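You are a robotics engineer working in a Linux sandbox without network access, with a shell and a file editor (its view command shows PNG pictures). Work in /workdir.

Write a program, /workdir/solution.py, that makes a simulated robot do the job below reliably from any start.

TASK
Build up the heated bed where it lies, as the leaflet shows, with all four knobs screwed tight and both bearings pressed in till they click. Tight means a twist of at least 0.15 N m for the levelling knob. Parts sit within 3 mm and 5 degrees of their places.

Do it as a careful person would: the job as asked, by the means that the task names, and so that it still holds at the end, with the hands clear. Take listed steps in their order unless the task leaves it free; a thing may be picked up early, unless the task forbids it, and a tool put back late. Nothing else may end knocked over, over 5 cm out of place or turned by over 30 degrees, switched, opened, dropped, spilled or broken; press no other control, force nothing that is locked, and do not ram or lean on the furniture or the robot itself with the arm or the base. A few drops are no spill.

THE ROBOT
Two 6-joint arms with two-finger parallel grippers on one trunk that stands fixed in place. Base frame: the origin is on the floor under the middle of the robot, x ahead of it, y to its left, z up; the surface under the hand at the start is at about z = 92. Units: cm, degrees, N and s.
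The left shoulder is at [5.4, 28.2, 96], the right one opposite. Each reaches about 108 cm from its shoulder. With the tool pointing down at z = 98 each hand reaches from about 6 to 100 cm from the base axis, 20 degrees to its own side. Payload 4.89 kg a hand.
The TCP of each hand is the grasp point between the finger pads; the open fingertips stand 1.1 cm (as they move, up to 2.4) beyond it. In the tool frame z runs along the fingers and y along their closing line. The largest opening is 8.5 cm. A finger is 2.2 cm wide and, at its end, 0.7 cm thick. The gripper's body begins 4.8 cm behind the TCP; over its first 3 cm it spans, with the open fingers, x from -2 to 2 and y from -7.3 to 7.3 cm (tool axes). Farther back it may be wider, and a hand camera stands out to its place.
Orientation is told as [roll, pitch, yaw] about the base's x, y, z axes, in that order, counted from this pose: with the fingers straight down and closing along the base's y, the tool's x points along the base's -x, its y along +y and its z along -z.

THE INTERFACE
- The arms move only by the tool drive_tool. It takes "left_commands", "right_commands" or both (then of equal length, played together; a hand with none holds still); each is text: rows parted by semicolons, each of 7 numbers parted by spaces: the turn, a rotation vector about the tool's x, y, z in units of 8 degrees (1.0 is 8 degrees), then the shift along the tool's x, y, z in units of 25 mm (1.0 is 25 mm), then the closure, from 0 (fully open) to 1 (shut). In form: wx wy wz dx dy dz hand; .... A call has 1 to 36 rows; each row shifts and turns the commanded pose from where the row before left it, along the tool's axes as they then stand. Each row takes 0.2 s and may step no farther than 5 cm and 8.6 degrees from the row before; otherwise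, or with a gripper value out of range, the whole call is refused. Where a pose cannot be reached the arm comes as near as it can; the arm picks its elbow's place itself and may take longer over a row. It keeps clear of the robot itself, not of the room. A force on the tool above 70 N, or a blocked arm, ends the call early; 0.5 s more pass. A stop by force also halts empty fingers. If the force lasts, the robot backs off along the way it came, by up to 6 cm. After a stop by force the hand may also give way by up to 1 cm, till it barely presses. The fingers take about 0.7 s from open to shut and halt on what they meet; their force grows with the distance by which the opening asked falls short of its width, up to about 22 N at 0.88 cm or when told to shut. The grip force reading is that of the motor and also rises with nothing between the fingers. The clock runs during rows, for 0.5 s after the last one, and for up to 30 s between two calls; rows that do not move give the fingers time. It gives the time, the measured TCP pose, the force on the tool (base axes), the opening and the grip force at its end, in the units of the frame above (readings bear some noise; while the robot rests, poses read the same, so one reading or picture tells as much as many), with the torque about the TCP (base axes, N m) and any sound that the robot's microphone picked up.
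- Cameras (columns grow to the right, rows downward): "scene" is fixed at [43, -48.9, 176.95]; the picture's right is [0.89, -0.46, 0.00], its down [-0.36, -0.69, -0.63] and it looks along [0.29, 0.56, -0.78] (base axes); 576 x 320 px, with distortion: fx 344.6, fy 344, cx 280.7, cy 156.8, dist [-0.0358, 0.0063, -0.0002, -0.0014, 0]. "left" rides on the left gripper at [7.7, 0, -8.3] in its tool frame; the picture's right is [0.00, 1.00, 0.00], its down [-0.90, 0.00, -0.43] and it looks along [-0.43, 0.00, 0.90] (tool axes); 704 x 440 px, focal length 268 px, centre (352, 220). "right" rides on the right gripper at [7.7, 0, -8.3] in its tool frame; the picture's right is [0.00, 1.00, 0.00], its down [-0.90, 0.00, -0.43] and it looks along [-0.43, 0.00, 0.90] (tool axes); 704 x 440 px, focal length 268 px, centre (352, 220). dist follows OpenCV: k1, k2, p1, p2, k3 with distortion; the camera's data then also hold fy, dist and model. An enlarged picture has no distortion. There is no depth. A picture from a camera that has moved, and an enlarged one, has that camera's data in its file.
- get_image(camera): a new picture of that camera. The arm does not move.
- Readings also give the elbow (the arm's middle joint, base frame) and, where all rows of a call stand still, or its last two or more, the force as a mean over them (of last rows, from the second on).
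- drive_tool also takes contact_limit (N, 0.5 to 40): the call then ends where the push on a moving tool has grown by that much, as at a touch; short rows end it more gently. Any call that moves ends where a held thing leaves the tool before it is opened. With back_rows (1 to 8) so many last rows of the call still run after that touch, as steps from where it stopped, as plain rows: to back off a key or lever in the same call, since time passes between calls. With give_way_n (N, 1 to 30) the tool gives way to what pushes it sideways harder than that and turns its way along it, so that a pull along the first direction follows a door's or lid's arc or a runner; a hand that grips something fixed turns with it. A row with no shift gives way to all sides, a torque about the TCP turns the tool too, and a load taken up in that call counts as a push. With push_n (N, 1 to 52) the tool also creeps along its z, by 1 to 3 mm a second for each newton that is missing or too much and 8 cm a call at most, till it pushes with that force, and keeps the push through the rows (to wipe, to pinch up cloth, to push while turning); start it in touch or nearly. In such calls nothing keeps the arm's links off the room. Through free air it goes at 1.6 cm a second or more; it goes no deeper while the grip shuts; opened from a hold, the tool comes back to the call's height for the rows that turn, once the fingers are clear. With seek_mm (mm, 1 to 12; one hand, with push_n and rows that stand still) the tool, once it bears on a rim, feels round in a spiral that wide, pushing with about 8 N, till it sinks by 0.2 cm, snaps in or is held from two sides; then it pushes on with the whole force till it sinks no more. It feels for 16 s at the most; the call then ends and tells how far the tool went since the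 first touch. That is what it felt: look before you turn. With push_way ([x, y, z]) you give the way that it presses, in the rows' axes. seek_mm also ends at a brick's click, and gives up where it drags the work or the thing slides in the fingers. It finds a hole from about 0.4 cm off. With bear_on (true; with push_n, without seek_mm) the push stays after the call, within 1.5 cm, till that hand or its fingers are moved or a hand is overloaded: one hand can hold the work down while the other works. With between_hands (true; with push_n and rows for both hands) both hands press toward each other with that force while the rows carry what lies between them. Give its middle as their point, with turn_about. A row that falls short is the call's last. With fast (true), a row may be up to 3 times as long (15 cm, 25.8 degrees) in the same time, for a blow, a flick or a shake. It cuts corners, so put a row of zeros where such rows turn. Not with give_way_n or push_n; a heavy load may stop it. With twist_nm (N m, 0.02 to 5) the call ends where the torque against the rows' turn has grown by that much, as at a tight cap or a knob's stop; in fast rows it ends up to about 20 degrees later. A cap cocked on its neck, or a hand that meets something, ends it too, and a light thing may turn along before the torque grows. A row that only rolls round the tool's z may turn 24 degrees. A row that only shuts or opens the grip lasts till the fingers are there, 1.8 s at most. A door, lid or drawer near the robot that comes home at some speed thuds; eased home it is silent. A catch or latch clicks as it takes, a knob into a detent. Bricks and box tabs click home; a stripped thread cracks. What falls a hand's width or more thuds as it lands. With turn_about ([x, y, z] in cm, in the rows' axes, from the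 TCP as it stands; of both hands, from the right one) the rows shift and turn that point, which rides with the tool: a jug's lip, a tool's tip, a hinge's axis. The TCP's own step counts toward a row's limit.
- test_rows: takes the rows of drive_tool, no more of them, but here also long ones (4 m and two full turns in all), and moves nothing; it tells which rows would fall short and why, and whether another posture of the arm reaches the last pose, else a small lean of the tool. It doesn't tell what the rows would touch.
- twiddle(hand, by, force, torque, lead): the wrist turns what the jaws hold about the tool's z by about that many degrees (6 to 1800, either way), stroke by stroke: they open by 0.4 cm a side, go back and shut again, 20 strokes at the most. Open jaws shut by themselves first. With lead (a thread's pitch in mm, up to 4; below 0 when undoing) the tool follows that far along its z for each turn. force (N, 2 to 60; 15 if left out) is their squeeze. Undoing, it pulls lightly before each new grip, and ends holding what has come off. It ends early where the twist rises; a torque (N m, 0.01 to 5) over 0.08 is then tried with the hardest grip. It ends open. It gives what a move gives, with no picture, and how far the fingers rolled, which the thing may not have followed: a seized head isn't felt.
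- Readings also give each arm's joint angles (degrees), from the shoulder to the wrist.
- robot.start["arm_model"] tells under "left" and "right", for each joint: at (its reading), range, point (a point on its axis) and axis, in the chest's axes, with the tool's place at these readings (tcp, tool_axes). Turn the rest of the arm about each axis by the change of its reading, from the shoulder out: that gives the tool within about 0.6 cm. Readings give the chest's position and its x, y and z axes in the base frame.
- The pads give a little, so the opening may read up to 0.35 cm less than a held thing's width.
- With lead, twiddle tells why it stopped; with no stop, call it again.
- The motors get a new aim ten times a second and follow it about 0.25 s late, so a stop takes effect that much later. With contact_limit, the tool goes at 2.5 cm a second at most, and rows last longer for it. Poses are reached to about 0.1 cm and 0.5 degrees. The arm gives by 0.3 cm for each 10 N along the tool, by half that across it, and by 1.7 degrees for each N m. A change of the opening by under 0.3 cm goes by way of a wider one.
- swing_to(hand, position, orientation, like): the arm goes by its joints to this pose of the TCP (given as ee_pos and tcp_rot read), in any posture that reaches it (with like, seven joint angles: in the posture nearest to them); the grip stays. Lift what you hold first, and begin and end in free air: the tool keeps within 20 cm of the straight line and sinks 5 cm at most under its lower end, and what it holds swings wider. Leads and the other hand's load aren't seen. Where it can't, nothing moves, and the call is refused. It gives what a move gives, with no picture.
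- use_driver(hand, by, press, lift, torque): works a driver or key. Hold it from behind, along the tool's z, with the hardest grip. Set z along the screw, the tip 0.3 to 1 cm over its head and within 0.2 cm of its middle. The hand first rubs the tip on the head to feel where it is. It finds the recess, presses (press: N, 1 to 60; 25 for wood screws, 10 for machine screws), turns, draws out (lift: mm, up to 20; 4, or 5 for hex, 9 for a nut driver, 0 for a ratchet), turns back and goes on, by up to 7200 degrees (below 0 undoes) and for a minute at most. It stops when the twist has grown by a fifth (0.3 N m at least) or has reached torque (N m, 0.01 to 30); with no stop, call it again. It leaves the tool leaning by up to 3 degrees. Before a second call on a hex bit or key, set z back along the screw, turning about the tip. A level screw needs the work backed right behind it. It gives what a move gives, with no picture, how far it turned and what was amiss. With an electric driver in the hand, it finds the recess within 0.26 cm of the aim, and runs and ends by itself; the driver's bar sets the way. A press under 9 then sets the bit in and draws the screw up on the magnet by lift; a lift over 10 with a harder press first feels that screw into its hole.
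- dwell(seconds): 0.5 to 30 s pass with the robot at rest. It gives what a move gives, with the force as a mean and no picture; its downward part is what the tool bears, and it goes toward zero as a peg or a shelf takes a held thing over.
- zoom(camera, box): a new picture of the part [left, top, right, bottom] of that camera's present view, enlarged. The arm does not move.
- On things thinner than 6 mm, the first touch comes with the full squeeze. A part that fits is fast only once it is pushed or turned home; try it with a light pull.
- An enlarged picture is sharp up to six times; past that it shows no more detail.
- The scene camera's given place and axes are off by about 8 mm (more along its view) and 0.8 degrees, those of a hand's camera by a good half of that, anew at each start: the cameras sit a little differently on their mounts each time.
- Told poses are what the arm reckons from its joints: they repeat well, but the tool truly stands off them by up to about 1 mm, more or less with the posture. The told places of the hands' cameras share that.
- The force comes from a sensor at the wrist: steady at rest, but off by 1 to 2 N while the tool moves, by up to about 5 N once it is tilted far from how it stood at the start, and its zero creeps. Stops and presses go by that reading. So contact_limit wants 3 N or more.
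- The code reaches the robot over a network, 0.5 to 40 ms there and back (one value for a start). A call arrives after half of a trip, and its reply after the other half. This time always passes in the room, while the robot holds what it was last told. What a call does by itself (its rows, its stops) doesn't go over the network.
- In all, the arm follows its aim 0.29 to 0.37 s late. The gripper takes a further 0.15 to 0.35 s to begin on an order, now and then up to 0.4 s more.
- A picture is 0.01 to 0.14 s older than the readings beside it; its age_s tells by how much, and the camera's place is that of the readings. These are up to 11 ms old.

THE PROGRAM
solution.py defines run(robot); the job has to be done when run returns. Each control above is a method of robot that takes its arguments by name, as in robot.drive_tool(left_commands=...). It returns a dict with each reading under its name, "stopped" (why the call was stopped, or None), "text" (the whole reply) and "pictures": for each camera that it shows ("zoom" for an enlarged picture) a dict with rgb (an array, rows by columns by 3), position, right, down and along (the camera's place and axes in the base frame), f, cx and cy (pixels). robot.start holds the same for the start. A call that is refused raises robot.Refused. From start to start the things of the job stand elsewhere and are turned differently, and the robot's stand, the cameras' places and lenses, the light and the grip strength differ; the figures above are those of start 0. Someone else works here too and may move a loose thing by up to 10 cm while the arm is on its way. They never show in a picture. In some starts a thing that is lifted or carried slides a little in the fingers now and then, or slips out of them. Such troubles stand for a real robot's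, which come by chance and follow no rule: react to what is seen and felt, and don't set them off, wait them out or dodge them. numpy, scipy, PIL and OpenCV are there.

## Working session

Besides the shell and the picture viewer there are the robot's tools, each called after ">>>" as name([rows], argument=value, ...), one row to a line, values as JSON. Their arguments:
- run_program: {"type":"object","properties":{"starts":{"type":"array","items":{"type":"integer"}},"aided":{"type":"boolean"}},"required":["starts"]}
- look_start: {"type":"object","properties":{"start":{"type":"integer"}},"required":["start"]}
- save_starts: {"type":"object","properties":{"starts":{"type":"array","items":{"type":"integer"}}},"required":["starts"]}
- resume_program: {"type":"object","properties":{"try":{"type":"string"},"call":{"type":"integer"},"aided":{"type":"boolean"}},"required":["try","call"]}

Start 0 reads:
t: 0.0
left_ee_pos: [49.36, 26.57, 124.79]
left_tcp_rot: [0.0, 0.0, 0.0]
left_wrist_force: [0.0, 0.0, 0.0]
left_wrist_torque: [0.0, 0.0, 0.0]
left_opening: 8.52
left_gripper_force: 0.0
left_joint angles: [2.6, -5.0, 0.0, 79.3, 74.3, 90.0, 2.7]
left_elbow: [2.29, 41.49, 138.29]
right_ee_pos: [38.25, -6.4, 120.98]
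right_tcp_rot: [0.0, 0.0, 0.0]
right_wrist_force: [0.0, 0.0, 0.0]
right_wrist_torque: [0.0, 0.0, 0.0]
right_opening: 8.52
right_gripper_force: 0.0
right_joint angles: [31.6, -3.4, 0.0, 83.4, 80.1, 90.0, 31.6]
right_elbow: [3.51, -42.69, 138.4]
chest position: [-0.01, 0.01, 95.98]
chest axes: [[1.0, -0.0002, 0.0], [0.0002, 1.0, 0.0], [0.0, 0.0, 1.0]]
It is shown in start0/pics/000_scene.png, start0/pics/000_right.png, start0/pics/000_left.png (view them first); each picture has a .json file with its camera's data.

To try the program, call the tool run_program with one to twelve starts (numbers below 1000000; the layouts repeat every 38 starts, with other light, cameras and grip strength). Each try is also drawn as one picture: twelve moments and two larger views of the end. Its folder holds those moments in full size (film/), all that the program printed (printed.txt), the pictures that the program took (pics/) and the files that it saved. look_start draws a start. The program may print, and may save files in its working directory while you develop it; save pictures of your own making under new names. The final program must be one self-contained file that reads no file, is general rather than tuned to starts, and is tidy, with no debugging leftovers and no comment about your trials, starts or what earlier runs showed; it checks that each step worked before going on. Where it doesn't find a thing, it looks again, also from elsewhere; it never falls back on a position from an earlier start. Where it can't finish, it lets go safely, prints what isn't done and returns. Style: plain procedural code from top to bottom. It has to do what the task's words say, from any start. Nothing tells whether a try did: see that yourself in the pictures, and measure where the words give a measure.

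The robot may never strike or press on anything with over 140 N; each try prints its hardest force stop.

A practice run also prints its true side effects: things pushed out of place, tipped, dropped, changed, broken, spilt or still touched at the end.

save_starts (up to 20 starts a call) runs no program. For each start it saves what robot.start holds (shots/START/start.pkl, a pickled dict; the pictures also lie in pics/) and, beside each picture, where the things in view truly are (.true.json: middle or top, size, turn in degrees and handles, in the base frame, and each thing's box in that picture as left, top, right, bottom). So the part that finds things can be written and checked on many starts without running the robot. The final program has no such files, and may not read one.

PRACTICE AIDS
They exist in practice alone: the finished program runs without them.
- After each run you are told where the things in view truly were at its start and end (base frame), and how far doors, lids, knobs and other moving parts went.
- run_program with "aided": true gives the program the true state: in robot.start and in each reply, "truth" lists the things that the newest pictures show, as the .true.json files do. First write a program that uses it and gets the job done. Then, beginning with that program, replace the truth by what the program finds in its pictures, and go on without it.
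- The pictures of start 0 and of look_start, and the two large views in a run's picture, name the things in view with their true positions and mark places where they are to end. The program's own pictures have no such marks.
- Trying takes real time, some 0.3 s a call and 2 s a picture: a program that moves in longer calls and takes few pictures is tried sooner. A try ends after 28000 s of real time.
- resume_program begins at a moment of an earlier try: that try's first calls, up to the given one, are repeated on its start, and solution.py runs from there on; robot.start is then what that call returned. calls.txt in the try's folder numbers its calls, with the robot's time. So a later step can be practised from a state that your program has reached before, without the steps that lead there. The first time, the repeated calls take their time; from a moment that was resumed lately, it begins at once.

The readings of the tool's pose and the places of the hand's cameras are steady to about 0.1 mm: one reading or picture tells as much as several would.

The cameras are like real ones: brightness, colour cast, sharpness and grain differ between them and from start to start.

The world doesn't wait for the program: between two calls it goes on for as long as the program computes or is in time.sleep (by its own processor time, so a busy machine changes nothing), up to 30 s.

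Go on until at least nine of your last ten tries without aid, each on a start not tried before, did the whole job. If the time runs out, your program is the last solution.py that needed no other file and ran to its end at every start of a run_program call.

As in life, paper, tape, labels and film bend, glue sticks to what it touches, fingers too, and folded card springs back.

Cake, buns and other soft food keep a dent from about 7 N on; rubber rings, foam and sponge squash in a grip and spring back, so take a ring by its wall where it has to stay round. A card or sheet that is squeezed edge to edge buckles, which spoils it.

```bash
cd /workdir; ls -laR . | head -50; cat start0/pics/*.json; nproc; free -g; python3 --version
```

```text
.:
total 16
drwxr-xr-x  4 agent agent 4096 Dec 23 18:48 .
drwxr-xr-x 22 root  root  4096 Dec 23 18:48 ..
drwxr-xr-x  2 agent agent 4096 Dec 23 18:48 pics
drwxr-xr-x  3 agent agent 4096 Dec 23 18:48 start0

./pics:
total 8
drwxr-xr-x 2 agent agent 4096 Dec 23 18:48 .
drwxr-xr-x 4 agent agent 4096 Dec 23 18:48 ..

./start0:
total 12
drwxr-xr-x 3 agent agent 4096 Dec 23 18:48 .
drwxr-xr-x 4 agent agent 4096 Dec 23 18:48 ..
drwxr-xr-x 2 agent agent 4096 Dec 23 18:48 pics

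./start0/pics:
total 1092
drwxr-xr-x 2 agent agent   4096 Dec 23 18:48 .
drwxr-xr-x 3 agent agent   4096 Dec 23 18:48 ..
-rw-r--r-- 1 agent agent    192 Jan  1  1970 000_left.json
-rw-r--r-- 1 agent agent 395054 Jan  1  1970 000_left.png
-rw-r--r-- 1 agent agent    192 Jan  1  1970 000_right.json
-rw-r--r-- 1 agent agent 400066 Jan  1  1970 000_right.png
-rw-r--r-- 1 agent agent    275 Jan  1  1970 000_scene.json
-rw-r--r-- 1 agent agent 297415 Jan  1  1970 000_scene.png
{"position": [41.63, 26.55, 133.01], "right": [0.0016, 1.0, 0.0006], "down": [0.903, -0.0017, 0.4295], "along": [0.4295, -0.0001, -0.903], "f": 268.4, "cx": 352.0, "cy": 220.0, "age_s": 0.028}{"position": [30.56, -6.41, 129.35], "right": [0.0015, 1.0, 0.0015], "down": [0.9031, -0.002, 0.4295], "along": [0.4295, 0.0007, -0.9031], "f": 268.4, "cx": 352.0, "cy": 220.0, "age_s": 0.019}{"position": [43.0, -48.9, 176.95], "right": [0.8886, -0.4587, 0.0], "down": [-0.3563, -0.6903, -0.6297], "along": [0.2889, 0.5596, -0.7768], "f": 344.6, "cx": 280.7, "cy": 156.8, "fy": 344.0, "dist": [-0.0358, 0.0063, -0.0002, -0.0014, 0], "model": "radial", "age_s": 0.064}2
               total        used        free      shared  buff/cache   available
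Mem:               3           0           3           0           0           3
Swap:              0           0           0
Python 3.13.15
```

View /workdir/start0/pics/000_scene.png

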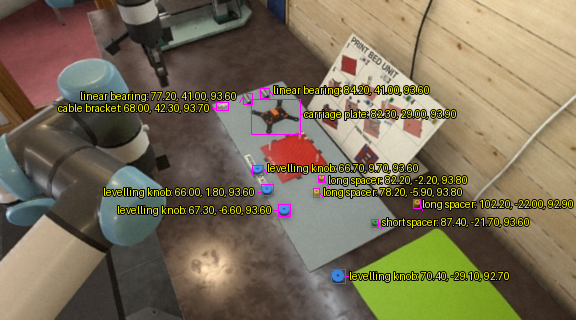

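View /workdir/start0/pics/000_right.png

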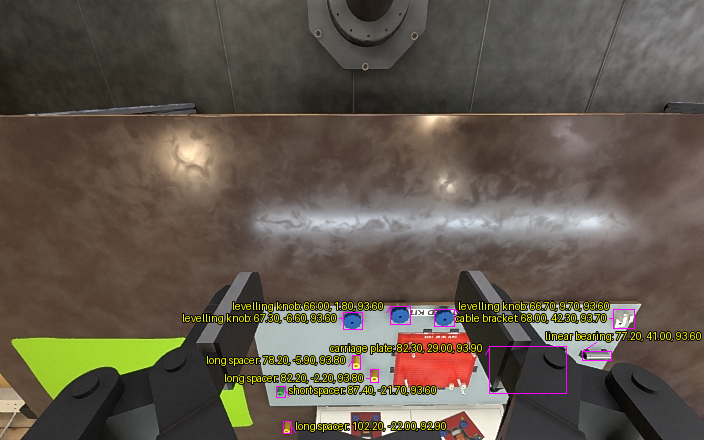

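View /workdir/start0/pics/000_left.png

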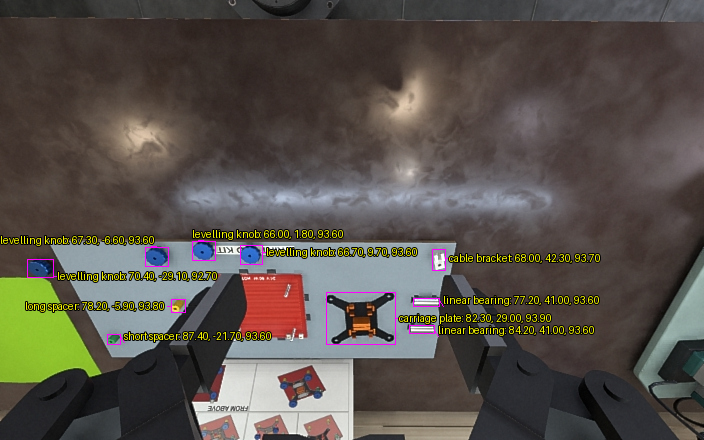

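>>> save_starts(starts=[0,1,2,3,4,5,6,7,8,9,10,11,12,13,14,15,16,17,18,19])

```text
shots/0: start.pkl, pics/000_scene.true.json, pics/000_right.true.json, pics/000_left.true.json
shots/1: start.pkl, pics/000_scene.true.json, pics/000_right.true.json, pics/000_left.true.json
shots/2: start.pkl, pics/000_scene.true.json, pics/000_right.true.json, pics/000_left.true.json
shots/3: start.pkl, pics/000_scene.true.json, pics/000_right.true.json, pics/000_left.true.json
shots/4: start.pkl, pics/000_scene.true.json, pics/000_right.true.json, pics/000_left.true.json
shots/5: start.pkl, pics/000_scene.true.json, pics/000_right.true.json, pics/000_left.true.json
shots/6: start.pkl, pics/000_scene.true.json, pics/000_right.true.json, pics/000_left.true.json
shots/7: start.pkl, pics/000_scene.true.json, pics/000_right.true.json, pics/000_left.true.json
shots/8: start.pkl, pics/000_scene.true.json, pics/000_right.true.json, pics/000_left.true.json
shots/9: start.pkl, pics/000_scene.true.json, pics/000_right.true.json, pics/000_left.true.json
shots/10: start.pkl, pics/000_scene.true.json, pics/000_right.true.json, pics/000_left.true.json
shots/11: start.pkl, pics/000_scene.true.json, pics/000_right.true.json, pics/000_left.true.json
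shots/12: start.pkl, pics/000_scene.true.json, pics/000_right.true.json, pics/000_left.true.json
shots/13: start.pkl, pics/000_scene.true.json, pics/000_right.true.json, pics/000_left.true.json
shots/14: start.pkl, pics/000_scene.true.json, pics/000_right.true.json, pics/000_left.true.json
shots/15: start.pkl, pics/000_scene.true.json, pics/000_right.true.json, pics/000_left.true.json
shots/16: start.pkl, pics/000_scene.true.json, pics/000_right.true.json, pics/000_left.true.json
shots/17: start.pkl, pics/000_scene.true.json, pics/000_right.true.json, pics/000_left.true.json
shots/18: start.pkl, pics/000_scene.true.json, pics/000_right.true.json, pics/000_left.true.json
shots/19: start.pkl, pics/000_scene.true.json, pics/000_right.true.json, pics/000_left.true.json
```

>>> look_start(start=1)

```text
t: 0.0
left_ee_pos: [46.95, 6.76, 119.06]
left_tcp_rot: [0.0, 0.0, 0.0]
left_wrist_force: [0.0, 0.0, 0.0]
left_wrist_torque: [0.0, 0.0, 0.0]
left_opening: 8.53
left_gripper_force: 0.2
left_joint angles: [26.3, 4.6, 0.0, 78.2, 82.9, 90.0, 26.3]
left_elbow: [8.8, 39.9, 138.41]
right_ee_pos: [49.15, -34.85, 119.15]
right_tcp_rot: [0.0, 0.0, 0.0]
right_wrist_force: [0.0, 0.0, 0.0]
right_wrist_torque: [0.0, 0.0, 0.0]
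right_opening: 8.53
right_gripper_force: 0.1
right_joint angles: [-8.4, -9.7, 0.0, 91.7, 82.0, 90.0, -8.4]
right_elbow: [-1.01, -40.29, 137.9]
chest position: [-0.0, -0.01, 95.99]
chest axes: [[1.0, -0.0002, 0.0], [0.0002, 1.0, 0.0], [0.0, 0.0, 1.0]]
pictures: runs/002_start1/pics/000_scene.png, runs/002_start1/pics/000_right.png, runs/002_start1/pics/000_left.png
```

```bash
cd /workdir; cat shots/0/pics/000_scene.true.json; echo; python3 -c "
import pickle
s=pickle.load(open('shots/0/start.pkl','rb'))
for k,v in s.items():
    if k=='pictures':
        for c,p in v.items(): print(c,{a:(b if a!='rgb' else b.shape) for a,b in p.items()})
    else: print(k,repr(v))
"
```

```text
{"time_s": 0.0, "things": [{"name": "cable bracket", "centre": [68.0, 42.3, 93.7], "size": [1.6, 3.9, 1.6], "yaw": 107.0, "tilt": 0, "foot_top_z": [92.9, 94.5], "box": [216, 102, 228, 110]}, {"name": "short spacer", "centre": [87.4, -21.7, 93.6], "size": [1.6, 1.6, 1.4], "yaw": 119.0, "tilt": 0, "foot_top_z": [92.9, 94.3], "box": [371, 219, 378, 227]}, {"name": "long spacer", "centre": [82.2, -2.2, 93.8], "size": [1.6, 1.6, 1.8], "yaw": -17.0, "tilt": 0, "foot_top_z": [92.9, 94.7], "box": [318, 175, 324, 182]}, {"name": "long spacer", "centre": [78.2, -5.9, 93.8], "size": [1.6, 1.6, 1.8], "yaw": -29.0, "tilt": 0, "foot_top_z": [92.9, 94.7], "box": [313, 188, 319, 197]}, {"name": "long spacer", "centre": [102.2, -22.0, 92.9], "size": [1.6, 1.6, 1.8], "yaw": -150.0, "tilt": 0, "foot_top_z": [92.0, 93.8], "box": [413, 199, 420, 208]}, {"name": "carriage plate", "centre": [82.3, 29.0, 93.9], "size": [13.1, 13.1, 2.1], "yaw": -86.0, "tilt": 0, "foot_top_z": [92.9, 95.0], "box": [251, 99, 300, 134]}, {"name": "levelling knob", "centre": [66.7, 9.7, 93.6], "size": [3.4, 3.4, 1.4], "yaw": -54.0, "tilt":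 0, "foot_top_z": [92.9, 94.3], "box": [252, 165, 263, 175]}, {"name": "levelling knob", "centre": [70.4, -29.1, 92.7], "size": [3.4, 3.4, 1.4], "yaw": 60.0, "tilt": 0, "foot_top_z": [92.0, 93.4], "box": [331, 269, 345, 283]}, {"name": "levelling knob", "centre": [67.3, -6.6, 93.6], "size": [3.4, 3.4, 1.4], "yaw": -53.0, "tilt": 0, "foot_top_z": [92.9, 94.3], "box": [278, 204, 290, 216]}, {"name": "levelling knob", "centre": [66.0, 1.8, 93.6], "size": [3.4, 3.4, 1.4], "yaw": -140.0, "tilt": 0, "foot_top_z": [92.9, 94.3], "box": [261, 184, 273, 195]}, {"name": "linear bearing", "centre": [77.2, 41.0, 93.6], "size": [4.5, 1.5, 1.5], "yaw": -90.0, "tilt": 11, "foot_top_z": [92.8, 94.5], "box": [243, 93, 252, 104]}, {"name": "linear bearing", "centre": [84.2, 41.0, 93.6], "size": [4.5, 1.5, 1.5], "yaw": -90.0, "tilt": 11, "foot_top_z": [92.8, 94.5], "box": [260, 88, 269, 98]}]}
stopped None
text 't: 0.0\nleft_ee_pos: [49.36, 26.57, 124.79]\nleft_tcp_rot: [0.0, 0.0, 0.0]\nleft_wrist_force: [0.0, 0.0, 0.0]\nleft_wrist_torque: [0.0, 0.0, 0.0]\nleft_opening: 8.52\nleft_gripper_force: 0.0\nleft_joint angles: [2.6, -5.0, 0.0, 79.3, 74.3, 90.0, 2.7]\nleft_elbow: [2.29, 41.49, 138.29]\nright_ee_pos: [38.25, -6.4, 120.98]\nright_tcp_rot: [0.0, 0.0, 0.0]\nright_wrist_force: [0.0, 0.0, 0.0]\nright_wrist_torque: [0.0, 0.0, 0.0]\nright_opening: 8.52\nright_gripper_force: 0.0\nright_joint angles: [31.6, -3.4, 0.0, 83.4, 80.1, 90.0, 31.6]\nright_elbow: [3.51, -42.69, 138.4]\nchest position: [-0.01, 0.01, 95.98]\nchest axes: [[1.0, -0.0002, 0.0], [0.0002, 1.0, 0.0], [0.0, 0.0, 1.0]]'
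t 0.0
left_ee_pos [49.36, 26.57, 124.79]
left_tcp_rot [0.0, 0.0, 0.0]
left_wrist_force [0.0, 0.0, 0.0]
left_wrist_torque [0.0, 0.0, 0.0]
left_opening 8.52
left_gripper_force 0.0
left_joint angles [2.6, -5.0, 0.0, 79.3, 74.3, 90.0, 2.7]
left_elbow [2.29, 41.49, 138.29]
right_ee_pos [38.25, -6.4, 120.98]
right_tcp_rot [0.0, 0.0, 0.0]
right_wrist_force [0.0, 0.0, 0.0]
right_wrist_torque [0.0, 0.0, 0.0]
right_opening 8.52
right_gripper_force 0.0
right_joint angles [31.6, -3.4, 0.0, 83.4, 80.1, 90.0, 31.6]
right_elbow [3.51, -42.69, 138.4]
chest position [-0.01, 0.01, 95.98]
chest axes [[1.0, -0.0002, 0.0], [0.0002, 1.0, 0.0], [0.0, 0.0, 1.0]]
scene {'position': array([ 43.  , -48.9 , 176.95]), 'right': array([ 0.8886, -0.4587,  0.    ]), 'down': array([-0.3563, -0.6903, -0.6297]), 'along': array([ 0.2889,  0.5596, -0.7768]), 'f': 344.6, 'cx': 280.7, 'cy': 156.8, 'fy': 344.0, 'dist': array([-0.0358,  0.0063, -0.0002, -0.0014,  0.    ]), 'model': 'radial', 'age_s': 0.064, 'rgb': (320, 576, 3)}
right {'position': array([ 30.56,  -6.41, 129.35]), 'right': array([0.0015, 1.    , 0.0015]), 'down': array([ 0.9031, -0.002 ,  0.4295]), 'along': array([ 4.295e-01,  7.000e-04, -9.031e-01]), 'f': 268.4, 'cx': 352.0, 'cy': 220.0, 'age_s': 0.019, 'rgb': (440, 704, 3)}
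left {'position': array([ 41.63,  26.55, 133.01]), 'right': array([1.6e-03, 1.0e+00, 6.0e-04]), 'down': array([ 0.903 , -0.0017,  0.4295]), 'along': array([ 4.295e-01, -1.000e-04, -9.030e-01]), 'f': 268.4, 'cx': 352.0, 'cy': 220.0, 'age_s': 0.028, 'rgb': (440, 704, 3)}
arm_model {'left': {'at': [2.64, -5.01, 0.0, 79.27, 74.3, 90.0, 2.65], 'range': [[-170.0, 170.0], [-95.0, 112.0], [0.0, 0.0], [2.0, 164.0], [-66.0, 273.0], [-170.0, 170.0], [-175.0, 175.0]], 'point': [[6.0, 42.0, 0.0], [5.36, 28.21, 0.0], [5.36, 28.21, 0.0], [2.26, 41.47, 42.34], [39.95, 39.73, 52.97], [39.36, 27.05, 52.97], [49.36, 26.58, 42.98]], 'axis': [[0.0, 0.0, -1.0], [0.0461, 0.9989, 0.0], [0.0, 0.0, 0.0], [0.0461, 0.9989, 0.0], [-0.0461, -0.9989, 0.0], [0.9989, -0.0461, 0.0008], [-0.0008, 0.0, 1.0]], 'slides': [False, False, False, False, False, False, False], 'tcp': [49.37, 26.58, 28.78], 'tool_axes': [[-1.0, -0.0001, -0.0008], [-0.0001, 1.0, 0.0], [0.0008, 0.0, -1.0]]}, 'right': {'at': [31.61, -3.38, 0.0, 83.43, 80.11, 89.99, 31.6], 'range': [[-170.0, 170.0], [-95.0, 112.0], [0.0, 0.0], [2.0, 164.0], [-66.0, 273.0], [-170.0, 170.0], [-175.0, 175.0]], 'point': [[6.0, -42.0, 0.0], [-1.23, -30.25, 0.0], [-1.23, -30.25, 0.0], [3.5, -42.72, 42.43], [36.39, -22.48, 49.2], [29.73, -11.66, 49.2], [38.25, -6.42, 39.21]], 'axis': [[0.0, 0.0, 1.0], [-0.5241, 0.8517, 0.0], [0.0, 0.0, 0.0], [-0.5241, 0.8517, 0.0], [0.5241, -0.8517, 0.0], [-0.8517, -0.5241, -0.0009], [0.0007, 0.0007, -1.0]], 'slides': [False, False, False, False, False, False, False], 'tcp': [38.26, -6.41, 25.0], 'tool_axes': [[-1.0, -0.0002, -0.0007], [-0.0002, 1.0, 0.0007], [0.0007, 0.0007, -1.0]]}}
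```

```bash
cd /workdir; python3 -c "
from PIL import Image
W=Image.new('RGB',(576*3,320*4))
for i in range(12):
    W.paste(Image.open(f'shots/{i}/pics/000_scene.png'),((i%3)*576,(i//3)*320))
W.save('pics/m_scene.png')
"; ls shots/0/pics; pip list 2>/dev/null
```

```text
000_left.json
000_left.png
000_left.true.json
000_right.json
000_right.png
000_right.true.json
000_scene.json
000_scene.png
000_scene.true.json
```

View /workdir/pics/m_scene.png

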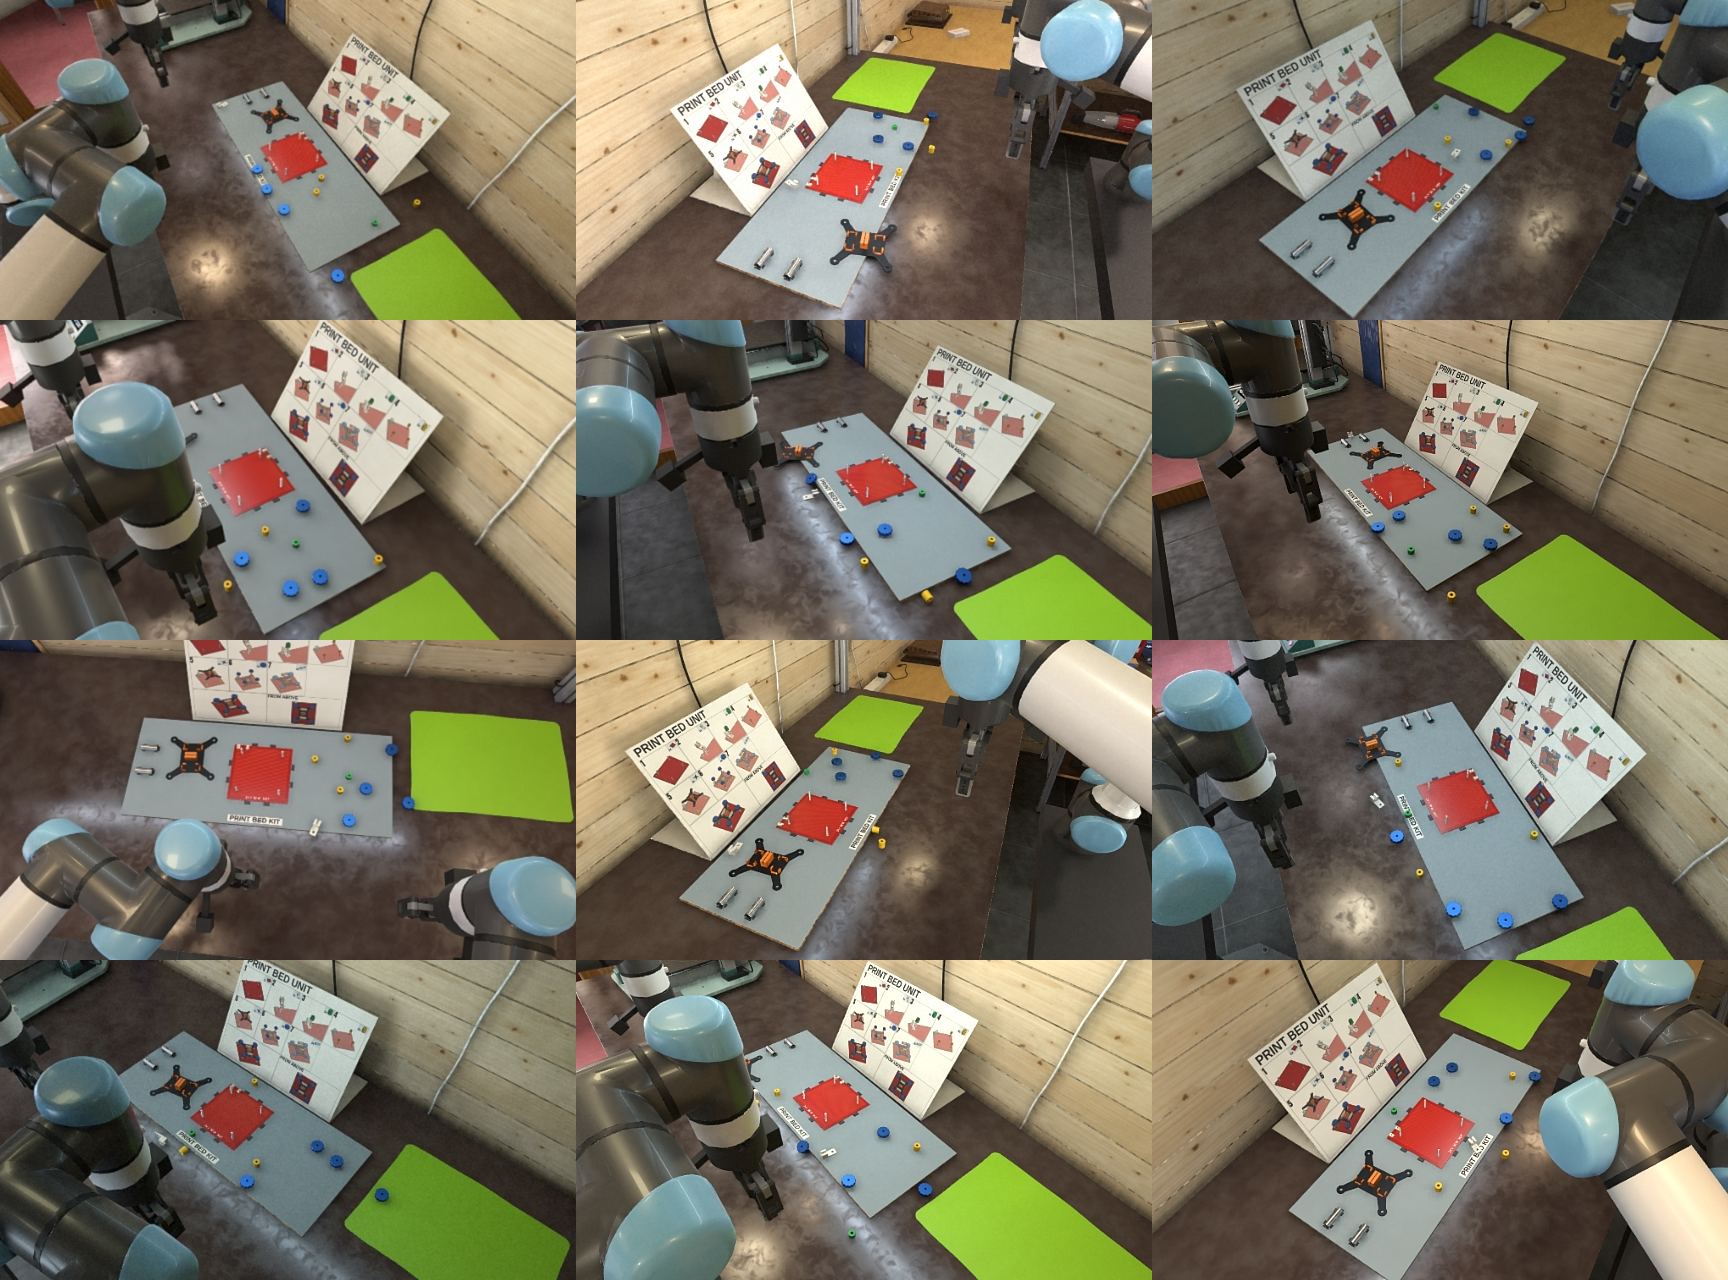

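>>> save_starts(starts=[20,21,22,23,24,25,26,27,28,29,30,31,32,33,34,35,36,37])

```text
shots/20: start.pkl, pics/000_scene.true.json, pics/000_right.true.json, pics/000_left.true.json
shots/21: start.pkl, pics/000_scene.true.json, pics/000_right.true.json, pics/000_left.true.json
shots/22: start.pkl, pics/000_scene.true.json, pics/000_right.true.json, pics/000_left.true.json
shots/23: start.pkl, pics/000_scene.true.json, pics/000_right.true.json, pics/000_left.true.json
shots/24: start.pkl, pics/000_scene.true.json, pics/000_right.true.json, pics/000_left.true.json
shots/25: start.pkl, pics/000_scene.true.json, pics/000_right.true.json, pics/000_left.true.json
shots/26: start.pkl, pics/000_scene.true.json, pics/000_right.true.json, pics/000_left.true.json
shots/27: start.pkl, pics/000_scene.true.json, pics/000_right.true.json, pics/000_left.true.json
shots/28: start.pkl, pics/000_scene.true.json, pics/000_right.true.json, pics/000_left.true.json
shots/29: start.pkl, pics/000_scene.true.json, pics/000_right.true.json, pics/000_left.true.json
shots/30: start.pkl, pics/000_scene.true.json, pics/000_right.true.json, pics/000_left.true.json
shots/31: start.pkl, pics/000_scene.true.json, pics/000_right.true.json, pics/000_left.true.json
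shots/32: start.pkl, pics/000_scene.true.json, pics/000_right.true.json, pics/000_left.true.json
shots/33: start.pkl, pics/000_scene.true.json, pics/000_right.true.json, pics/000_left.true.json
shots/34: start.pkl, pics/000_scene.true.json, pics/000_right.true.json, pics/000_left.true.json
shots/35: start.pkl, pics/000_scene.true.json, pics/000_right.true.json, pics/000_left.true.json
shots/36: start.pkl, pics/000_scene.true.json, pics/000_right.true.json, pics/000_left.true.json
shots/37: start.pkl, pics/000_scene.true.json, pics/000_right.true.json, pics/000_left.true.json
```

```bash
cd /workdir; cat > tools_truth.py <<'E'
import json,pickle,sys
def truth(i):
    out={}
    for c in ('scene','left','right'):
        for t in json.load(open(f'shots/{i}/pics/000_{c}.true.json'))['things']:
            out[(t['name'],tuple(t['centre']))]=t
    return [out[k] for k in sorted(out)]
if __name__=='__main__':
  for i in range(38):
    s=pickle.load(open(f'shots/{i}/start.pkl','rb'))
    print(i,s['left_ee_pos'],s['right_ee_pos'],s['chest position'],s['pictures']['scene']['position'])
    print('   ',' | '.join(f"{t['name'].split()[-1][:4] if 'spacer' not in t['name'] else t['name'][:4]} {t['centre'][0]:.0f},{t['centre'][1]:.0f},{t['foot_top_z'][0]} y{t['yaw']:.0f}"+(f" T{t['tilt']}" if t['tilt'] else '') for t in truth(i)))
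E
python3 tools_truth.py
```

```text
0 [49.36, 26.57, 124.79] [38.25, -6.4, 120.98] [-0.01, 0.01, 95.98] [ 43.   -48.9  176.95]
    brac 68,42,92.9 y107 | plat 82,29,92.9 y-86 | knob 66,2,92.9 y-140 | knob 67,10,92.9 y-54 | knob 67,-7,92.9 y-53 | knob 70,-29,92.0 y60 | bear 77,41,92.8 y-90 T11 | bear 84,41,92.8 y-90 T11 | long 78,-6,92.9 y-29 | long 82,-2,92.9 y-17 | long 102,-22,92.0 y-150 | shor 87,-22,92.9 y119
1 [46.95, 6.76, 119.06] [49.15, -34.85, 119.15] [-0.0, -0.01, 95.99] [ 52.22  68.54 156.97]
    brac 96,8,92.9 y71 | plat 71,19,92.9 y-77 | knob 70,-41,92.0 y135 | knob 72,-19,92.9 y68 | knob 82,-19,92.9 y-168 | knob 87,-32,92.9 y76 | bear 82,31,92.8 y-90 T11 | bear 89,31,92.8 y-90 T11 | long 66,-21,92.0 y162 | long 71,-34,92.9 y71 | long 71,-6,92.9 y-143 | shor 79,-28,92.9 y47
2 [36.89, 12.02, 126.22] [48.91, -27.48, 116.29] [-0.02, -0.0, 95.99] [ 36.66  59.89 169.71]
    brac 80,-9,92.9 y21 | plat 86,22,92.9 y82 | knob 70,-26,92.9 y-149 | knob 72,-35,92.0 y164 | knob 73,-13,92.9 y159 | knob 86,-27,92.9 y-26 | bear 82,36,92.8 y-90 T11 | bear 89,36,92.8 y-90 T11 | long 71,-21,92.9 y162 | long 73,9,92.9 y22 | long 85,-12,92.9 y115 | shor 97,-22,92.9 y-23
3 [45.3, 13.96, 121.88] [50.47, -24.3, 123.11] [0.0, 0.0, 95.99] [ 49.44 -51.9  174.44]
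    boar 74,10,92.0 y-90 | brac 58,8,92.0 y179 T90 | plat 60,30,92.0 y-133 T6 | bed 74,10,92.9 y-90 | knob 63,-9,92.9 y7 | knob 68,-20,92.9 y-67 | knob 75,-20,92.9 y-40 | knob 81,-3,92.9 y-58 | bear 72,41,92.8 y-90 T11 | bear 79,41,92.8 y-90 T11 | long 58,-13,92.0 y125 | long 70,-5,92.9 y103 | long 88,-23,92.9 y-71 | shor 75,-11,92.9 y-34
4 [38.49, 5.22, 126.26] [47.11, -30.39, 116.9] [0.01, -0.02, 96.0] [ 41.87 -76.57 156.39]
    brac 67,-3,92.0 y-99 | plat 70,16,92.9 y-118 | knob 68,-21,92.0 y-151 | knob 69,2,91.3 y-71 T38 | knob 76,-23,92.9 y-78 | knob 84,-41,91.6 y-17 T18 | bear 82,26,92.8 y-90 T11 | bear 89,26,92.8 y-90 T11 | long 68,-29,92.0 y19 | long 75,-42,91.8 y0 T90 | long 95,-37,92.9 y-5 | shor 92,-16,92.9 y-175
5 [37.43, 10.34, 124.33] [47.57, -29.64, 118.2] [-0.01, 0.0, 96.0] [ 37.86 -77.95 153.81]
    brac 81,31,92.0 y-15 T22 | plat 82,14,92.9 y-86 | knob 66,-18,92.9 y-96 | knob 72,-17,92.9 y0 | knob 79,-31,92.9 y115 | knob 84,-39,92.9 y162 | bear 77,26,92.8 y-90 T11 | bear 84,26,92.8 y-90 T11 | long 68,-44,92.0 y12 | long 89,-27,92.9 y-130 | long 91,-37,92.9 y76 | shor 68,-29,92.9 y-111
6 [47.36, 2.56, 114.13] [43.99, -34.74, 123.08] [-0.0, 0.0, 96.02] [ 37.35 -11.71 192.17]
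    boar 79,0,92.0 y-90 | brac 66,-16,92.9 y-109 | plat 82,19,92.9 y-86 | bed 79,0,92.9 y-90 | knob 68,-24,92.9 y-12 | knob 74,-39,92.0 y-77 | knob 77,-28,92.9 y46 | knob 89,-35,92.9 y-114 | bear 77,31,92.8 y-90 T11 | bear 84,31,92.8 y-90 T11 | long 76,-21,92.9 y-179 | long 84,-14,92.9 y18 | long 91,-23,92.9 y160 | shor 80,-23,92.9 y175
7 [38.19, 6.95, 123.87] [46.06, -31.97, 125.43] [0.01, -0.01, 96.0] [ 34.22  61.11 158.36]
    brac 87,13,92.9 y6 | plat 77,14,92.9 y-86 | knob 61,-32,92.9 y57 | knob 72,-40,92.9 y68 | knob 77,-24,92.9 y39 | knob 81,-31,92.9 y128 | bear 72,26,92.8 y-90 T11 | bear 79,26,92.8 y-90 T11 | long 56,-3,92.0 y-49 | long 59,-7,91.6 y92 T90 | long 85,-36,92.9 y-142 | shor 87,-22,92.9 y-5
8 [50.89, 23.33, 116.1] [44.9, -15.27, 122.23] [-0.01, -0.0, 95.99] [ 53.24 -56.98 179.14]
    brac 65,8,92.0 y19 | plat 70,26,92.9 y-179 | knob 66,-4,92.0 y-9 | knob 71,-27,92.9 y107 | knob 80,-33,92.9 y-180 | knob 93,-34,92.9 y-69 | bear 82,31,92.8 y-90 T11 | bear 89,31,92.8 y-90 T11 | long 68,-16,92.0 y-52 | long 74,17,92.9 y82 | long 96,-17,92.9 y-94 | shor 71,0,92.9 y73
9 [45.04, 14.85, 121.98] [41.98, -22.03, 124.84] [-0.0, -0.0, 96.01] [ 34.84 -52.32 182.47]
    brac 62,9,92.0 y17 T90 | plat 77,18,92.9 y-167 | knob 67,-17,92.9 y-85 | knob 85,-43,92.2 y152 | knob 85,-30,92.9 y-24 | knob 86,-24,92.9 y154 | bear 77,31,92.8 y-90 T11 | bear 84,31,92.8 y-90 T11 | long 63,2,91.8 y89 T90 | long 72,-15,92.9 y-104 | long 91,3,92.9 y-60 | shor 68,4,92.9 y25
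10 [53.11, 18.08, 117.74] [49.67, -26.0, 119.94] [0.0, -0.01, 96.01] [ 43.92 -57.64 167.06]
    boar 84,5,92.0 y-90 | brac 73,-10,92.9 y81 | plat 70,34,92.9 y-31 | bed 84,5,92.9 y-90 | knob 69,-4,91.3 y62 T33 | knob 72,-20,92.9 y17 | knob 85,-32,92.0 y-131 | knob 88,-14,92.9 y-26 | bear 82,36,92.8 y-90 T11 | bear 89,36,92.8 y-90 T11 | long 67,17,92.0 y-1 | long 74,17,92.9 y-42 | long 91,-23,92.9 y-65 | shor 64,-30,92.0 y-56
11 [38.04, 7.76, 123.77] [42.73, -20.55, 123.95] [0.02, -0.0, 95.99] [ 37.06  50.67 176.5 ]
    boar 69,0,92.0 y-90 | brac 58,-2,92.9 y-115 | plat 72,19,92.9 y-86 | bed 69,0,92.9 y-90 | knob 55,-31,92.9 y-4 | knob 55,-13,92.9 y-46 | knob 76,-21,92.9 y-84 | knob 78,-14,92.9 y36 | bear 67,31,92.8 y-90 T11 | bear 74,31,92.8 y-90 T11 | long 51,-4,92.0 y4 | long 59,13,92.9 y31 | long 60,-28,92.9 y-95 | shor 81,0,92.9 y-54
12 [50.47, 24.37, 117.35] [44.32, -16.9, 123.08] [0.01, -0.0, 95.99] [ 49.48  88.32 168.81]
    boar 79,15,92.0 y-90 | brac 87,56,92.0 y-127 | plat 86,35,92.9 y-3 | bed 79,15,92.9 y-90 | knob 64,-8,91.7 y-79 T15 | knob 76,-5,92.9 y159 | knob 78,-22,92.0 y-86 | knob 86,-17,92.9 y172 | bear 77,46,92.8 y-90 T11 | bear 84,46,92.8 y-90 T11 | long 63,-2,92.0 y112 | long 71,-23,92.0 y111 | long 88,2,92.9 y88 | shor 100,-18,92.0 y112
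13 [51.29, 22.62, 118.81] [43.28, -19.39, 123.84] [-0.0, 0.01, 96.01] [ 26.28 -70.53 159.1 ]
    boar 74,0,92.0 y-90 | brac 86,33,92.9 y-28 | plat 77,19,92.9 y-86 | bed 74,0,92.9 y-90 | knob 61,-12,92.9 y24 | knob 65,-24,92.9 y60 | knob 75,-44,92.2 y91 | knob 86,-7,92.9 y6 | bear 72,31,92.8 y-90 T11 | bear 79,31,92.8 y-90 T11 | long 63,-2,92.9 y99 | long 68,-38,92.0 y-118 | long 90,-34,91.8 y85 T90 | shor 97,-25,92.0 y-43
14 [44.05, 17.49, 121.85] [45.29, -14.3, 121.97] [-0.0, 0.0, 96.01] [ 45.61 -67.23 155.42]
    boar 74,10,92.0 y-90 | brac 88,53,92.0 y127 | plat 59,33,92.0 y15 T6 | bed 74,10,92.9 y-90 | knob 69,-7,92.9 y24 | knob 75,-28,92.0 y-167 | knob 76,-22,92.9 y-149 | knob 82,-10,92.9 y104 | bear 72,41,92.8 y-90 T11 | bear 79,41,92.8 y-90 T11 | long 61,-7,92.9 y-80 | long 64,16,92.9 y156 | long 66,-27,92.0 y-3 | shor 62,-24,92.9 y49
15 [50.32, 24.74, 116.65] [45.68, -12.81, 118.26] [-0.01, 0.0, 96.0] [ 45.38  19.03 199.87]
    boar 74,5,92.0 y-90 | brac 96,38,92.0 y-133 | plat 79,24,92.9 y169 | bed 74,5,92.9 y-90 | knob 58,-12,91.8 y-85 T13 | knob 59,9,91.4 y158 T35 | knob 69,-7,92.9 y179 | knob 74,-30,91.2 y-145 T45 | bear 72,36,92.8 y-90 T11 | bear 79,36,92.8 y-90 T11 | long 60,-32,91.8 y176 T90 | long 61,14,92.9 y148 | long 63,-13,92.9 y-115 | shor 87,4,92.9 y-93
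16 [51.73, 21.61, 118.4] [50.31, -24.8, 120.86] [-0.0, -0.01, 95.98] [ 48.38 -23.1  196.11]
    boar 79,0,92.0 y-90 | brac 61,25,92.0 y132 | plat 76,20,92.9 y-80 | bed 79,0,92.9 y-90 | knob 67,-12,92.9 y39 | knob 70,-31,92.9 y154 | knob 82,-17,92.9 y93 | knob 103,-28,92.0 y-90 | bear 77,31,92.8 y-90 T11 | bear 84,31,92.8 y-90 T11 | long 60,16,92.0 y133 | long 64,-38,92.0 y114 | long 78,-35,92.9 y-107 | shor 73,-20,92.9 y19
17 [47.22, 4.6, 116.64] [42.83, -36.13, 117.74] [-0.01, 0.0, 96.0] [ 43.57 -55.62 175.6 ]
    boar 74,0,92.0 y-90 | brac 58,4,92.0 y-3 T90 | plat 77,19,92.9 y-86 | bed 74,0,92.9 y-90 | knob 59,-6,91.6 y-7 T39 | knob 62,-21,92.9 y-80 | knob 77,-34,92.9 y41 | knob 84,-31,92.9 y-25 | bear 72,31,92.8 y-90 T11 | bear 79,31,92.8 y-90 T11 | long 67,-30,92.9 y178 | long 82,-13,92.9 y-51 | long 98,-25,92.0 y-114 | shor 55,-18,92.0 y36
18 [49.73, 25.85, 117.96] [50.17, -24.97, 122.12] [-0.0, 0.01, 96.0] [ 38.53 -69.97 159.48]
    boar 69,0,92.0 y-90 | brac 48,17,92.0 y-33 | plat 72,19,92.9 y-86 | bed 69,0,92.9 y-90 | knob 54,-2,91.4 y-156 T33 | knob 58,13,92.9 y110 | knob 72,-30,92.9 y74 | knob 74,-22,92.9 y-169 | bear 67,31,92.8 y-90 T11 | bear 74,31,92.8 y-90 T11 | long 56,-7,92.9 y85 | long 74,-11,92.9 y173 | long 80,5,92.9 y31 | shor 78,-30,92.9 y-76
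19 [46.14, 11.07, 117.38] [60.29, -35.61, 117.04] [-0.0, -0.01, 95.99] [ 47.73  70.35 154.84]
    boar 74,-5,92.0 y-90 | brac 66,18,92.9 y-52 | plat 77,14,92.9 y-86 | bed 74,-5,92.9 y-90 | knob 56,-2,92.0 y-49 | knob 84,-29,92.9 y103 | knob 88,-39,92.9 y-17 | knob 95,-31,92.0 y-21 | bear 72,26,92.8 y-90 T11 | bear 79,26,92.8 y-90 T11 | long 61,3,92.9 y30 | long 84,-19,92.9 y-14 | long 86,-13,92.9 y-136 | shor 60,-22,92.9 y-171
20 [55.53, 27.63, 119.8] [44.34, -16.9, 121.53] [0.01, 0.02, 96.0] [ 42.22 -58.45 172.79]
    boar 74,5,92.0 y-90 | brac 62,15,92.9 y57 | plat 77,24,92.9 y-86 | bed 74,5,92.9 y-90 | knob 57,-7,92.0 y156 | knob 59,6,91.4 y-73 T38 | knob 60,0,92.9 y40 | knob 77,-16,92.9 y6 | bear 72,36,92.8 y-90 T11 | bear 79,36,92.8 y-90 T11 | long 61,-10,92.9 y101 | long 87,-17,92.9 y-110 | long 95,-25,92.0 y-177 | shor 76,-6,92.9 y20
21 [43.62, 18.46, 125.46] [42.61, -20.78, 123.93] [0.02, 0.0, 95.99] [ 40.01  68.5  170.33]
    brac 98,38,92.0 y73 | plat 82,19,92.9 y-86 | knob 61,-8,92.0 y90 | knob 64,-17,91.5 y140 T18 | knob 67,1,92.9 y66 | knob 92,-37,92.0 y178 | bear 77,31,92.8 y-90 T11 | bear 84,31,92.8 y-90 T11 | long 66,11,92.9 y175 | long 67,-33,92.9 y-58 | long 80,-17,92.9 y-170 | shor 61,5,92.0 y157
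22 [37.14, 10.93, 124.5] [44.52, -33.97, 127.09] [-0.01, -0.0, 96.0] [ 34.35 -68.71 161.58]
    brac 78,25,92.9 y-154 | plat 87,14,92.9 y-86 | knob 69,-39,91.2 y50 T37 | knob 84,-36,92.9 y176 | knob 90,-18,92.9 y31 | knob 97,-31,92.9 y159 | bear 82,26,92.8 y-90 T11 | bear 89,26,92.8 y-90 T11 | long 68,-4,91.8 y-93 T90 | long 80,-32,92.9 y97 | long 90,-34,92.9 y155 | shor 73,-24,92.9 y-65
23 [45.34, 14.0, 120.35] [52.03, -20.85, 120.23] [0.01, -0.01, 96.0] [  25.52 -110.61  141.91]
    boar 69,5,92.0 y-90 | brac 54,21,92.0 y63 T19 | plat 70,24,92.9 y-74 | bed 69,5,92.9 y-90 | knob 54,-8,91.6 y162 T18 | knob 58,16,92.9 y-172 | knob 74,-17,92.9 y-101 | knob 80,-25,92.9 y-141 | bear 67,36,92.8 y-90 T11 | bear 74,36,92.8 y-90 T11 | long 53,-28,91.8 y99 T90 | long 76,-29,92.9 y-90 | long 86,-23,92.0 y-41 | shor 81,-9,92.9 y7
24 [42.33, 21.42, 126.1] [37.06, -11.44, 126.54] [-0.01, -0.0, 96.0] [ 42.26 -58.56 169.1 ]
    brac 84,47,92.0 y93 | plat 77,29,92.9 y-86 | knob 55,23,92.0 y-92 | knob 61,-19,92.9 y174 | knob 82,-21,92.9 y-96 | knob 90,-21,91.2 y52 T39 | bear 72,41,92.8 y-90 T11 | bear 79,41,92.8 y-90 T11 | long 58,-23,91.7 y86 T90 | long 74,-17,92.9 y-58 | long 77,-4,92.9 y56 | shor 57,8,92.0 y137
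25 [45.56, 13.37, 119.32] [49.26, -26.68, 123.32] [-0.01, 0.02, 96.0] [ 37.16 -92.01 179.25]
    boar 79,10,92.0 y-90 | brac 62,14,92.0 y-26 | plat 65,39,92.9 y122 | bed 79,10,92.9 y-90 | knob 63,-28,92.0 y134 | knob 73,-16,92.9 y-65 | knob 76,-8,92.9 y-135 | knob 92,-21,92.9 y123 | bear 77,41,92.8 y-90 T11 | bear 84,41,92.8 y-90 T11 | long 62,4,92.0 y-93 | long 66,-21,92.9 y-93 | long 69,-29,92.0 y-126 | shor 68,-16,92.9 y-117
26 [56.49, 22.18, 116.6] [52.34, -32.72, 117.22] [0.01, 0.01, 96.0] [ 41.   -19.33 196.42]
    boar 79,0,92.0 y-90 | brac 72,39,92.0 y-61 | plat 72,18,92.9 y-98 | bed 79,0,92.9 y-90 | knob 66,2,92.9 y-10 | knob 66,-22,92.9 y79 | knob 81,-19,92.9 y83 | knob 87,-43,92.2 y112 | bear 77,31,92.8 y-90 T11 | bear 84,31,92.8 y-90 T11 | long 63,-8,92.0 y-99 | long 85,-19,92.9 y61 | long 102,-25,92.0 y-48 | shor 69,-6,92.9 y-152
27 [46.54, 9.01, 116.97] [48.71, -35.93, 120.82] [-0.01, -0.01, 95.98] [ 35.48   5.11 192.32]
    boar 74,0,92.0 y-90 | brac 75,-13,92.9 y15 | plat 77,19,92.9 y-86 | bed 74,0,92.9 y-90 | knob 60,1,92.9 y25 | knob 63,-12,92.9 y119 | knob 77,-29,92.9 y-167 | knob 82,-35,92.9 y88 | bear 72,31,92.8 y-90 T11 | bear 79,31,92.8 y-90 T11 | long 66,-24,92.9 y-75 | long 69,-37,91.6 y174 T90 | long 80,-14,92.9 y-34 | shor 77,-37,92.0 y18
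28 [46.18, 10.93, 121.75] [49.53, -26.27, 118.62] [-0.0, -0.01, 96.0] [ 26.29  75.89 153.5 ]
    boar 69,5,92.0 y-90 | brac 52,12,92.0 y65 | plat 74,22,92.9 y18 | bed 69,5,92.9 y-90 | knob 53,-7,92.0 y-69 | knob 60,-30,92.9 y101 | knob 68,-26,92.9 y1 | knob 75,-31,91.7 y-84 T16 | bear 67,36,92.8 y-90 T11 | bear 74,36,92.8 y-90 T11 | long 54,-1,91.6 y89 T90 | long 72,-18,92.9 y83 | long 83,-29,92.9 y72 | shor 59,-22,92.9 y150
29 [48.98, 27.18, 117.57] [37.77, -8.99, 122.37] [0.01, 0.01, 96.0] [ 34.22 -29.9  183.56]
    boar 79,10,92.0 y-90 | brac 71,42,92.9 y-98 | plat 80,28,92.9 y178 | bed 79,10,92.9 y-90 | knob 64,15,91.3 y-113 T40 | knob 72,-10,92.9 y-16 | knob 90,-5,92.9 y30 | knob 93,-18,92.9 y-144 | bear 77,41,92.8 y-90 T11 | bear 84,41,92.8 y-90 T11 | long 62,-4,92.0 y133 | long 63,10,92.0 y-7 | long 68,-17,92.9 y61 | shor 67,-7,92.9 y45
30 [54.58, 26.64, 118.71] [52.73, -19.02, 119.06] [0.01, 0.01, 95.98] [ 48.52 -62.72 153.49]
    boar 84,15,92.0 y-90 | brac 74,34,92.9 y-56 | plat 87,34,92.9 y-86 | bed 84,15,92.9 y-90 | knob 67,8,92.0 y-104 | knob 71,25,92.9 y-148 | knob 96,-10,92.9 y-142 | knob 98,-19,92.9 y-33 | bear 82,46,92.8 y-90 T11 | bear 89,46,92.8 y-90 T11 | long 72,8,92.9 y-24 | long 74,-2,92.9 y84 | long 81,-23,92.0 y-11 | shor 68,-14,91.8 y-89 T90
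31 [42.99, 19.9, 125.73] [52.29, -29.07, 121.83] [-0.01, -0.01, 95.99] [ 36.48  64.41 159.42]
    brac 61,-2,92.0 y-153 | plat 66,26,92.9 y11 | knob 69,-40,92.0 y79 | knob 79,-11,92.9 y21 | knob 86,-22,92.9 y101 | knob 88,-36,91.4 y-14 T33 | bear 77,31,92.8 y-90 T11 | bear 84,31,92.8 y-90 T11 | long 60,13,92.0 y100 | long 63,-8,92.0 y-65 | long 92,-16,92.9 y-139 | shor 83,-39,92.0 y170
32 [43.07, 19.92, 125.1] [45.34, -13.93, 119.16] [-0.0, 0.0, 96.01] [ 40.99  61.95 175.83]
    boar 69,5,92.0 y-90 | brac 82,42,92.0 y-74 | plat 60,23,92.9 y18 | bed 69,5,92.9 y-90 | knob 57,-18,92.9 y29 | knob 61,-31,91.5 y101 T39 | knob 74,-25,92.9 y171 | knob 92,-22,92.0 y-174 | bear 67,36,92.8 y-90 T11 | bear 74,36,92.8 y-90 T11 | long 58,10,92.9 y159 | long 58,-24,92.9 y149 | long 69,-26,92.9 y-118 | shor 53,-5,92.0 y-52
33 [50.89, 23.53, 122.69] [37.16, -11.24, 124.98] [0.01, 0.0, 96.0] [ 35.92 -43.2  175.66]
    boar 69,10,92.0 y-90 | brac 56,41,92.9 y-90 | plat 72,29,92.9 y-86 | bed 69,10,92.9 y-90 | knob 56,14,92.9 y-71 | knob 56,-3,92.9 y-151 | knob 59,-18,92.9 y-127 | knob 61,-24,92.9 y143 | bear 67,41,92.8 y-90 T11 | bear 74,41,92.8 y-90 T11 | long 53,-9,92.0 y-147 | long 70,-24,92.9 y76 | long 82,-18,92.9 y161 | shor 51,-2,92.0 y36
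34 [51.24, 22.74, 116.74] [50.61, -24.05, 123.38] [0.0, -0.0, 96.01] [ 45.89  75.4  167.97]
    boar 79,5,92.0 y-90 | brac 89,44,92.0 y-112 | plat 82,24,92.9 y-86 | bed 79,5,92.9 y-90 | knob 62,-8,92.0 y154 | knob 70,-26,92.9 y-29 | knob 78,-14,92.9 y-99 | knob 86,-20,92.9 y-107 | bear 77,36,92.8 y-90 T11 | bear 84,36,92.8 y-90 T11 | long 66,5,92.9 y-113 | long 86,-32,91.8 y-1 T90 | long 86,-8,92.9 y-102 | shor 67,-20,92.9 y-35
35 [46.07, 11.24, 119.43] [43.67, -18.53, 122.51] [-0.0, -0.0, 96.0] [ 46.77 -50.48 181.  ]
    boar 79,5,92.0 y-90 | brac 72,-8,92.9 y79 | plat 82,24,92.9 y-86 | bed 79,5,92.9 y-90 | knob 62,-4,92.0 y-57 | knob 67,-15,92.9 y-23 | knob 77,-20,92.9 y-47 | knob 89,-17,92.9 y-61 | bear 77,36,92.8 y-90 T11 | bear 84,36,92.8 y-90 T11 | long 62,3,92.0 y-25 | long 82,-26,92.9 y-76 | long 101,-26,92.0 y39 | shor 87,-29,92.9 y-68
36 [42.32, 21.46, 127.05] [45.99, -11.41, 120.32] [0.01, -0.01, 96.0] [  9.47  75.36 154.59]
    boar 69,10,92.0 y-90 | brac 58,37,92.9 y-121 | plat 75,27,92.9 y80 | bed 69,10,92.9 y-90 | knob 51,-3,92.0 y-167 | knob 58,-3,92.9 y-175 | knob 69,-5,92.9 y-2 | knob 95,-17,92.0 y-33 | bear 67,41,92.8 y-90 T11 | bear 74,41,92.8 y-90 T11 | long 53,-13,92.0 y112 | long 72,-20,92.9 y-109 | long 81,1,92.9 y-34 | shor 59,12,92.9 y133
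37 [38.32, 6.2, 123.84] [49.73, -25.91, 122.49] [-0.02, 0.0, 96.02] [ 47.93  60.24 173.56]
    brac 62,15,92.0 y-44 | plat 82,19,92.9 y-86 | knob 64,-28,91.6 y137 T16 | knob 67,-36,91.4 y-68 T34 | knob 85,-30,92.9 y5 | knob 94,-34,91.6 y-95 T37 | bear 77,31,92.8 y-90 T11 | bear 84,31,92.8 y-90 T11 | long 61,-17,92.0 y-111 | long 63,-13,92.0 y-173 | long 80,-23,92.9 y112 | shor 91,-14,92.9 y20
```

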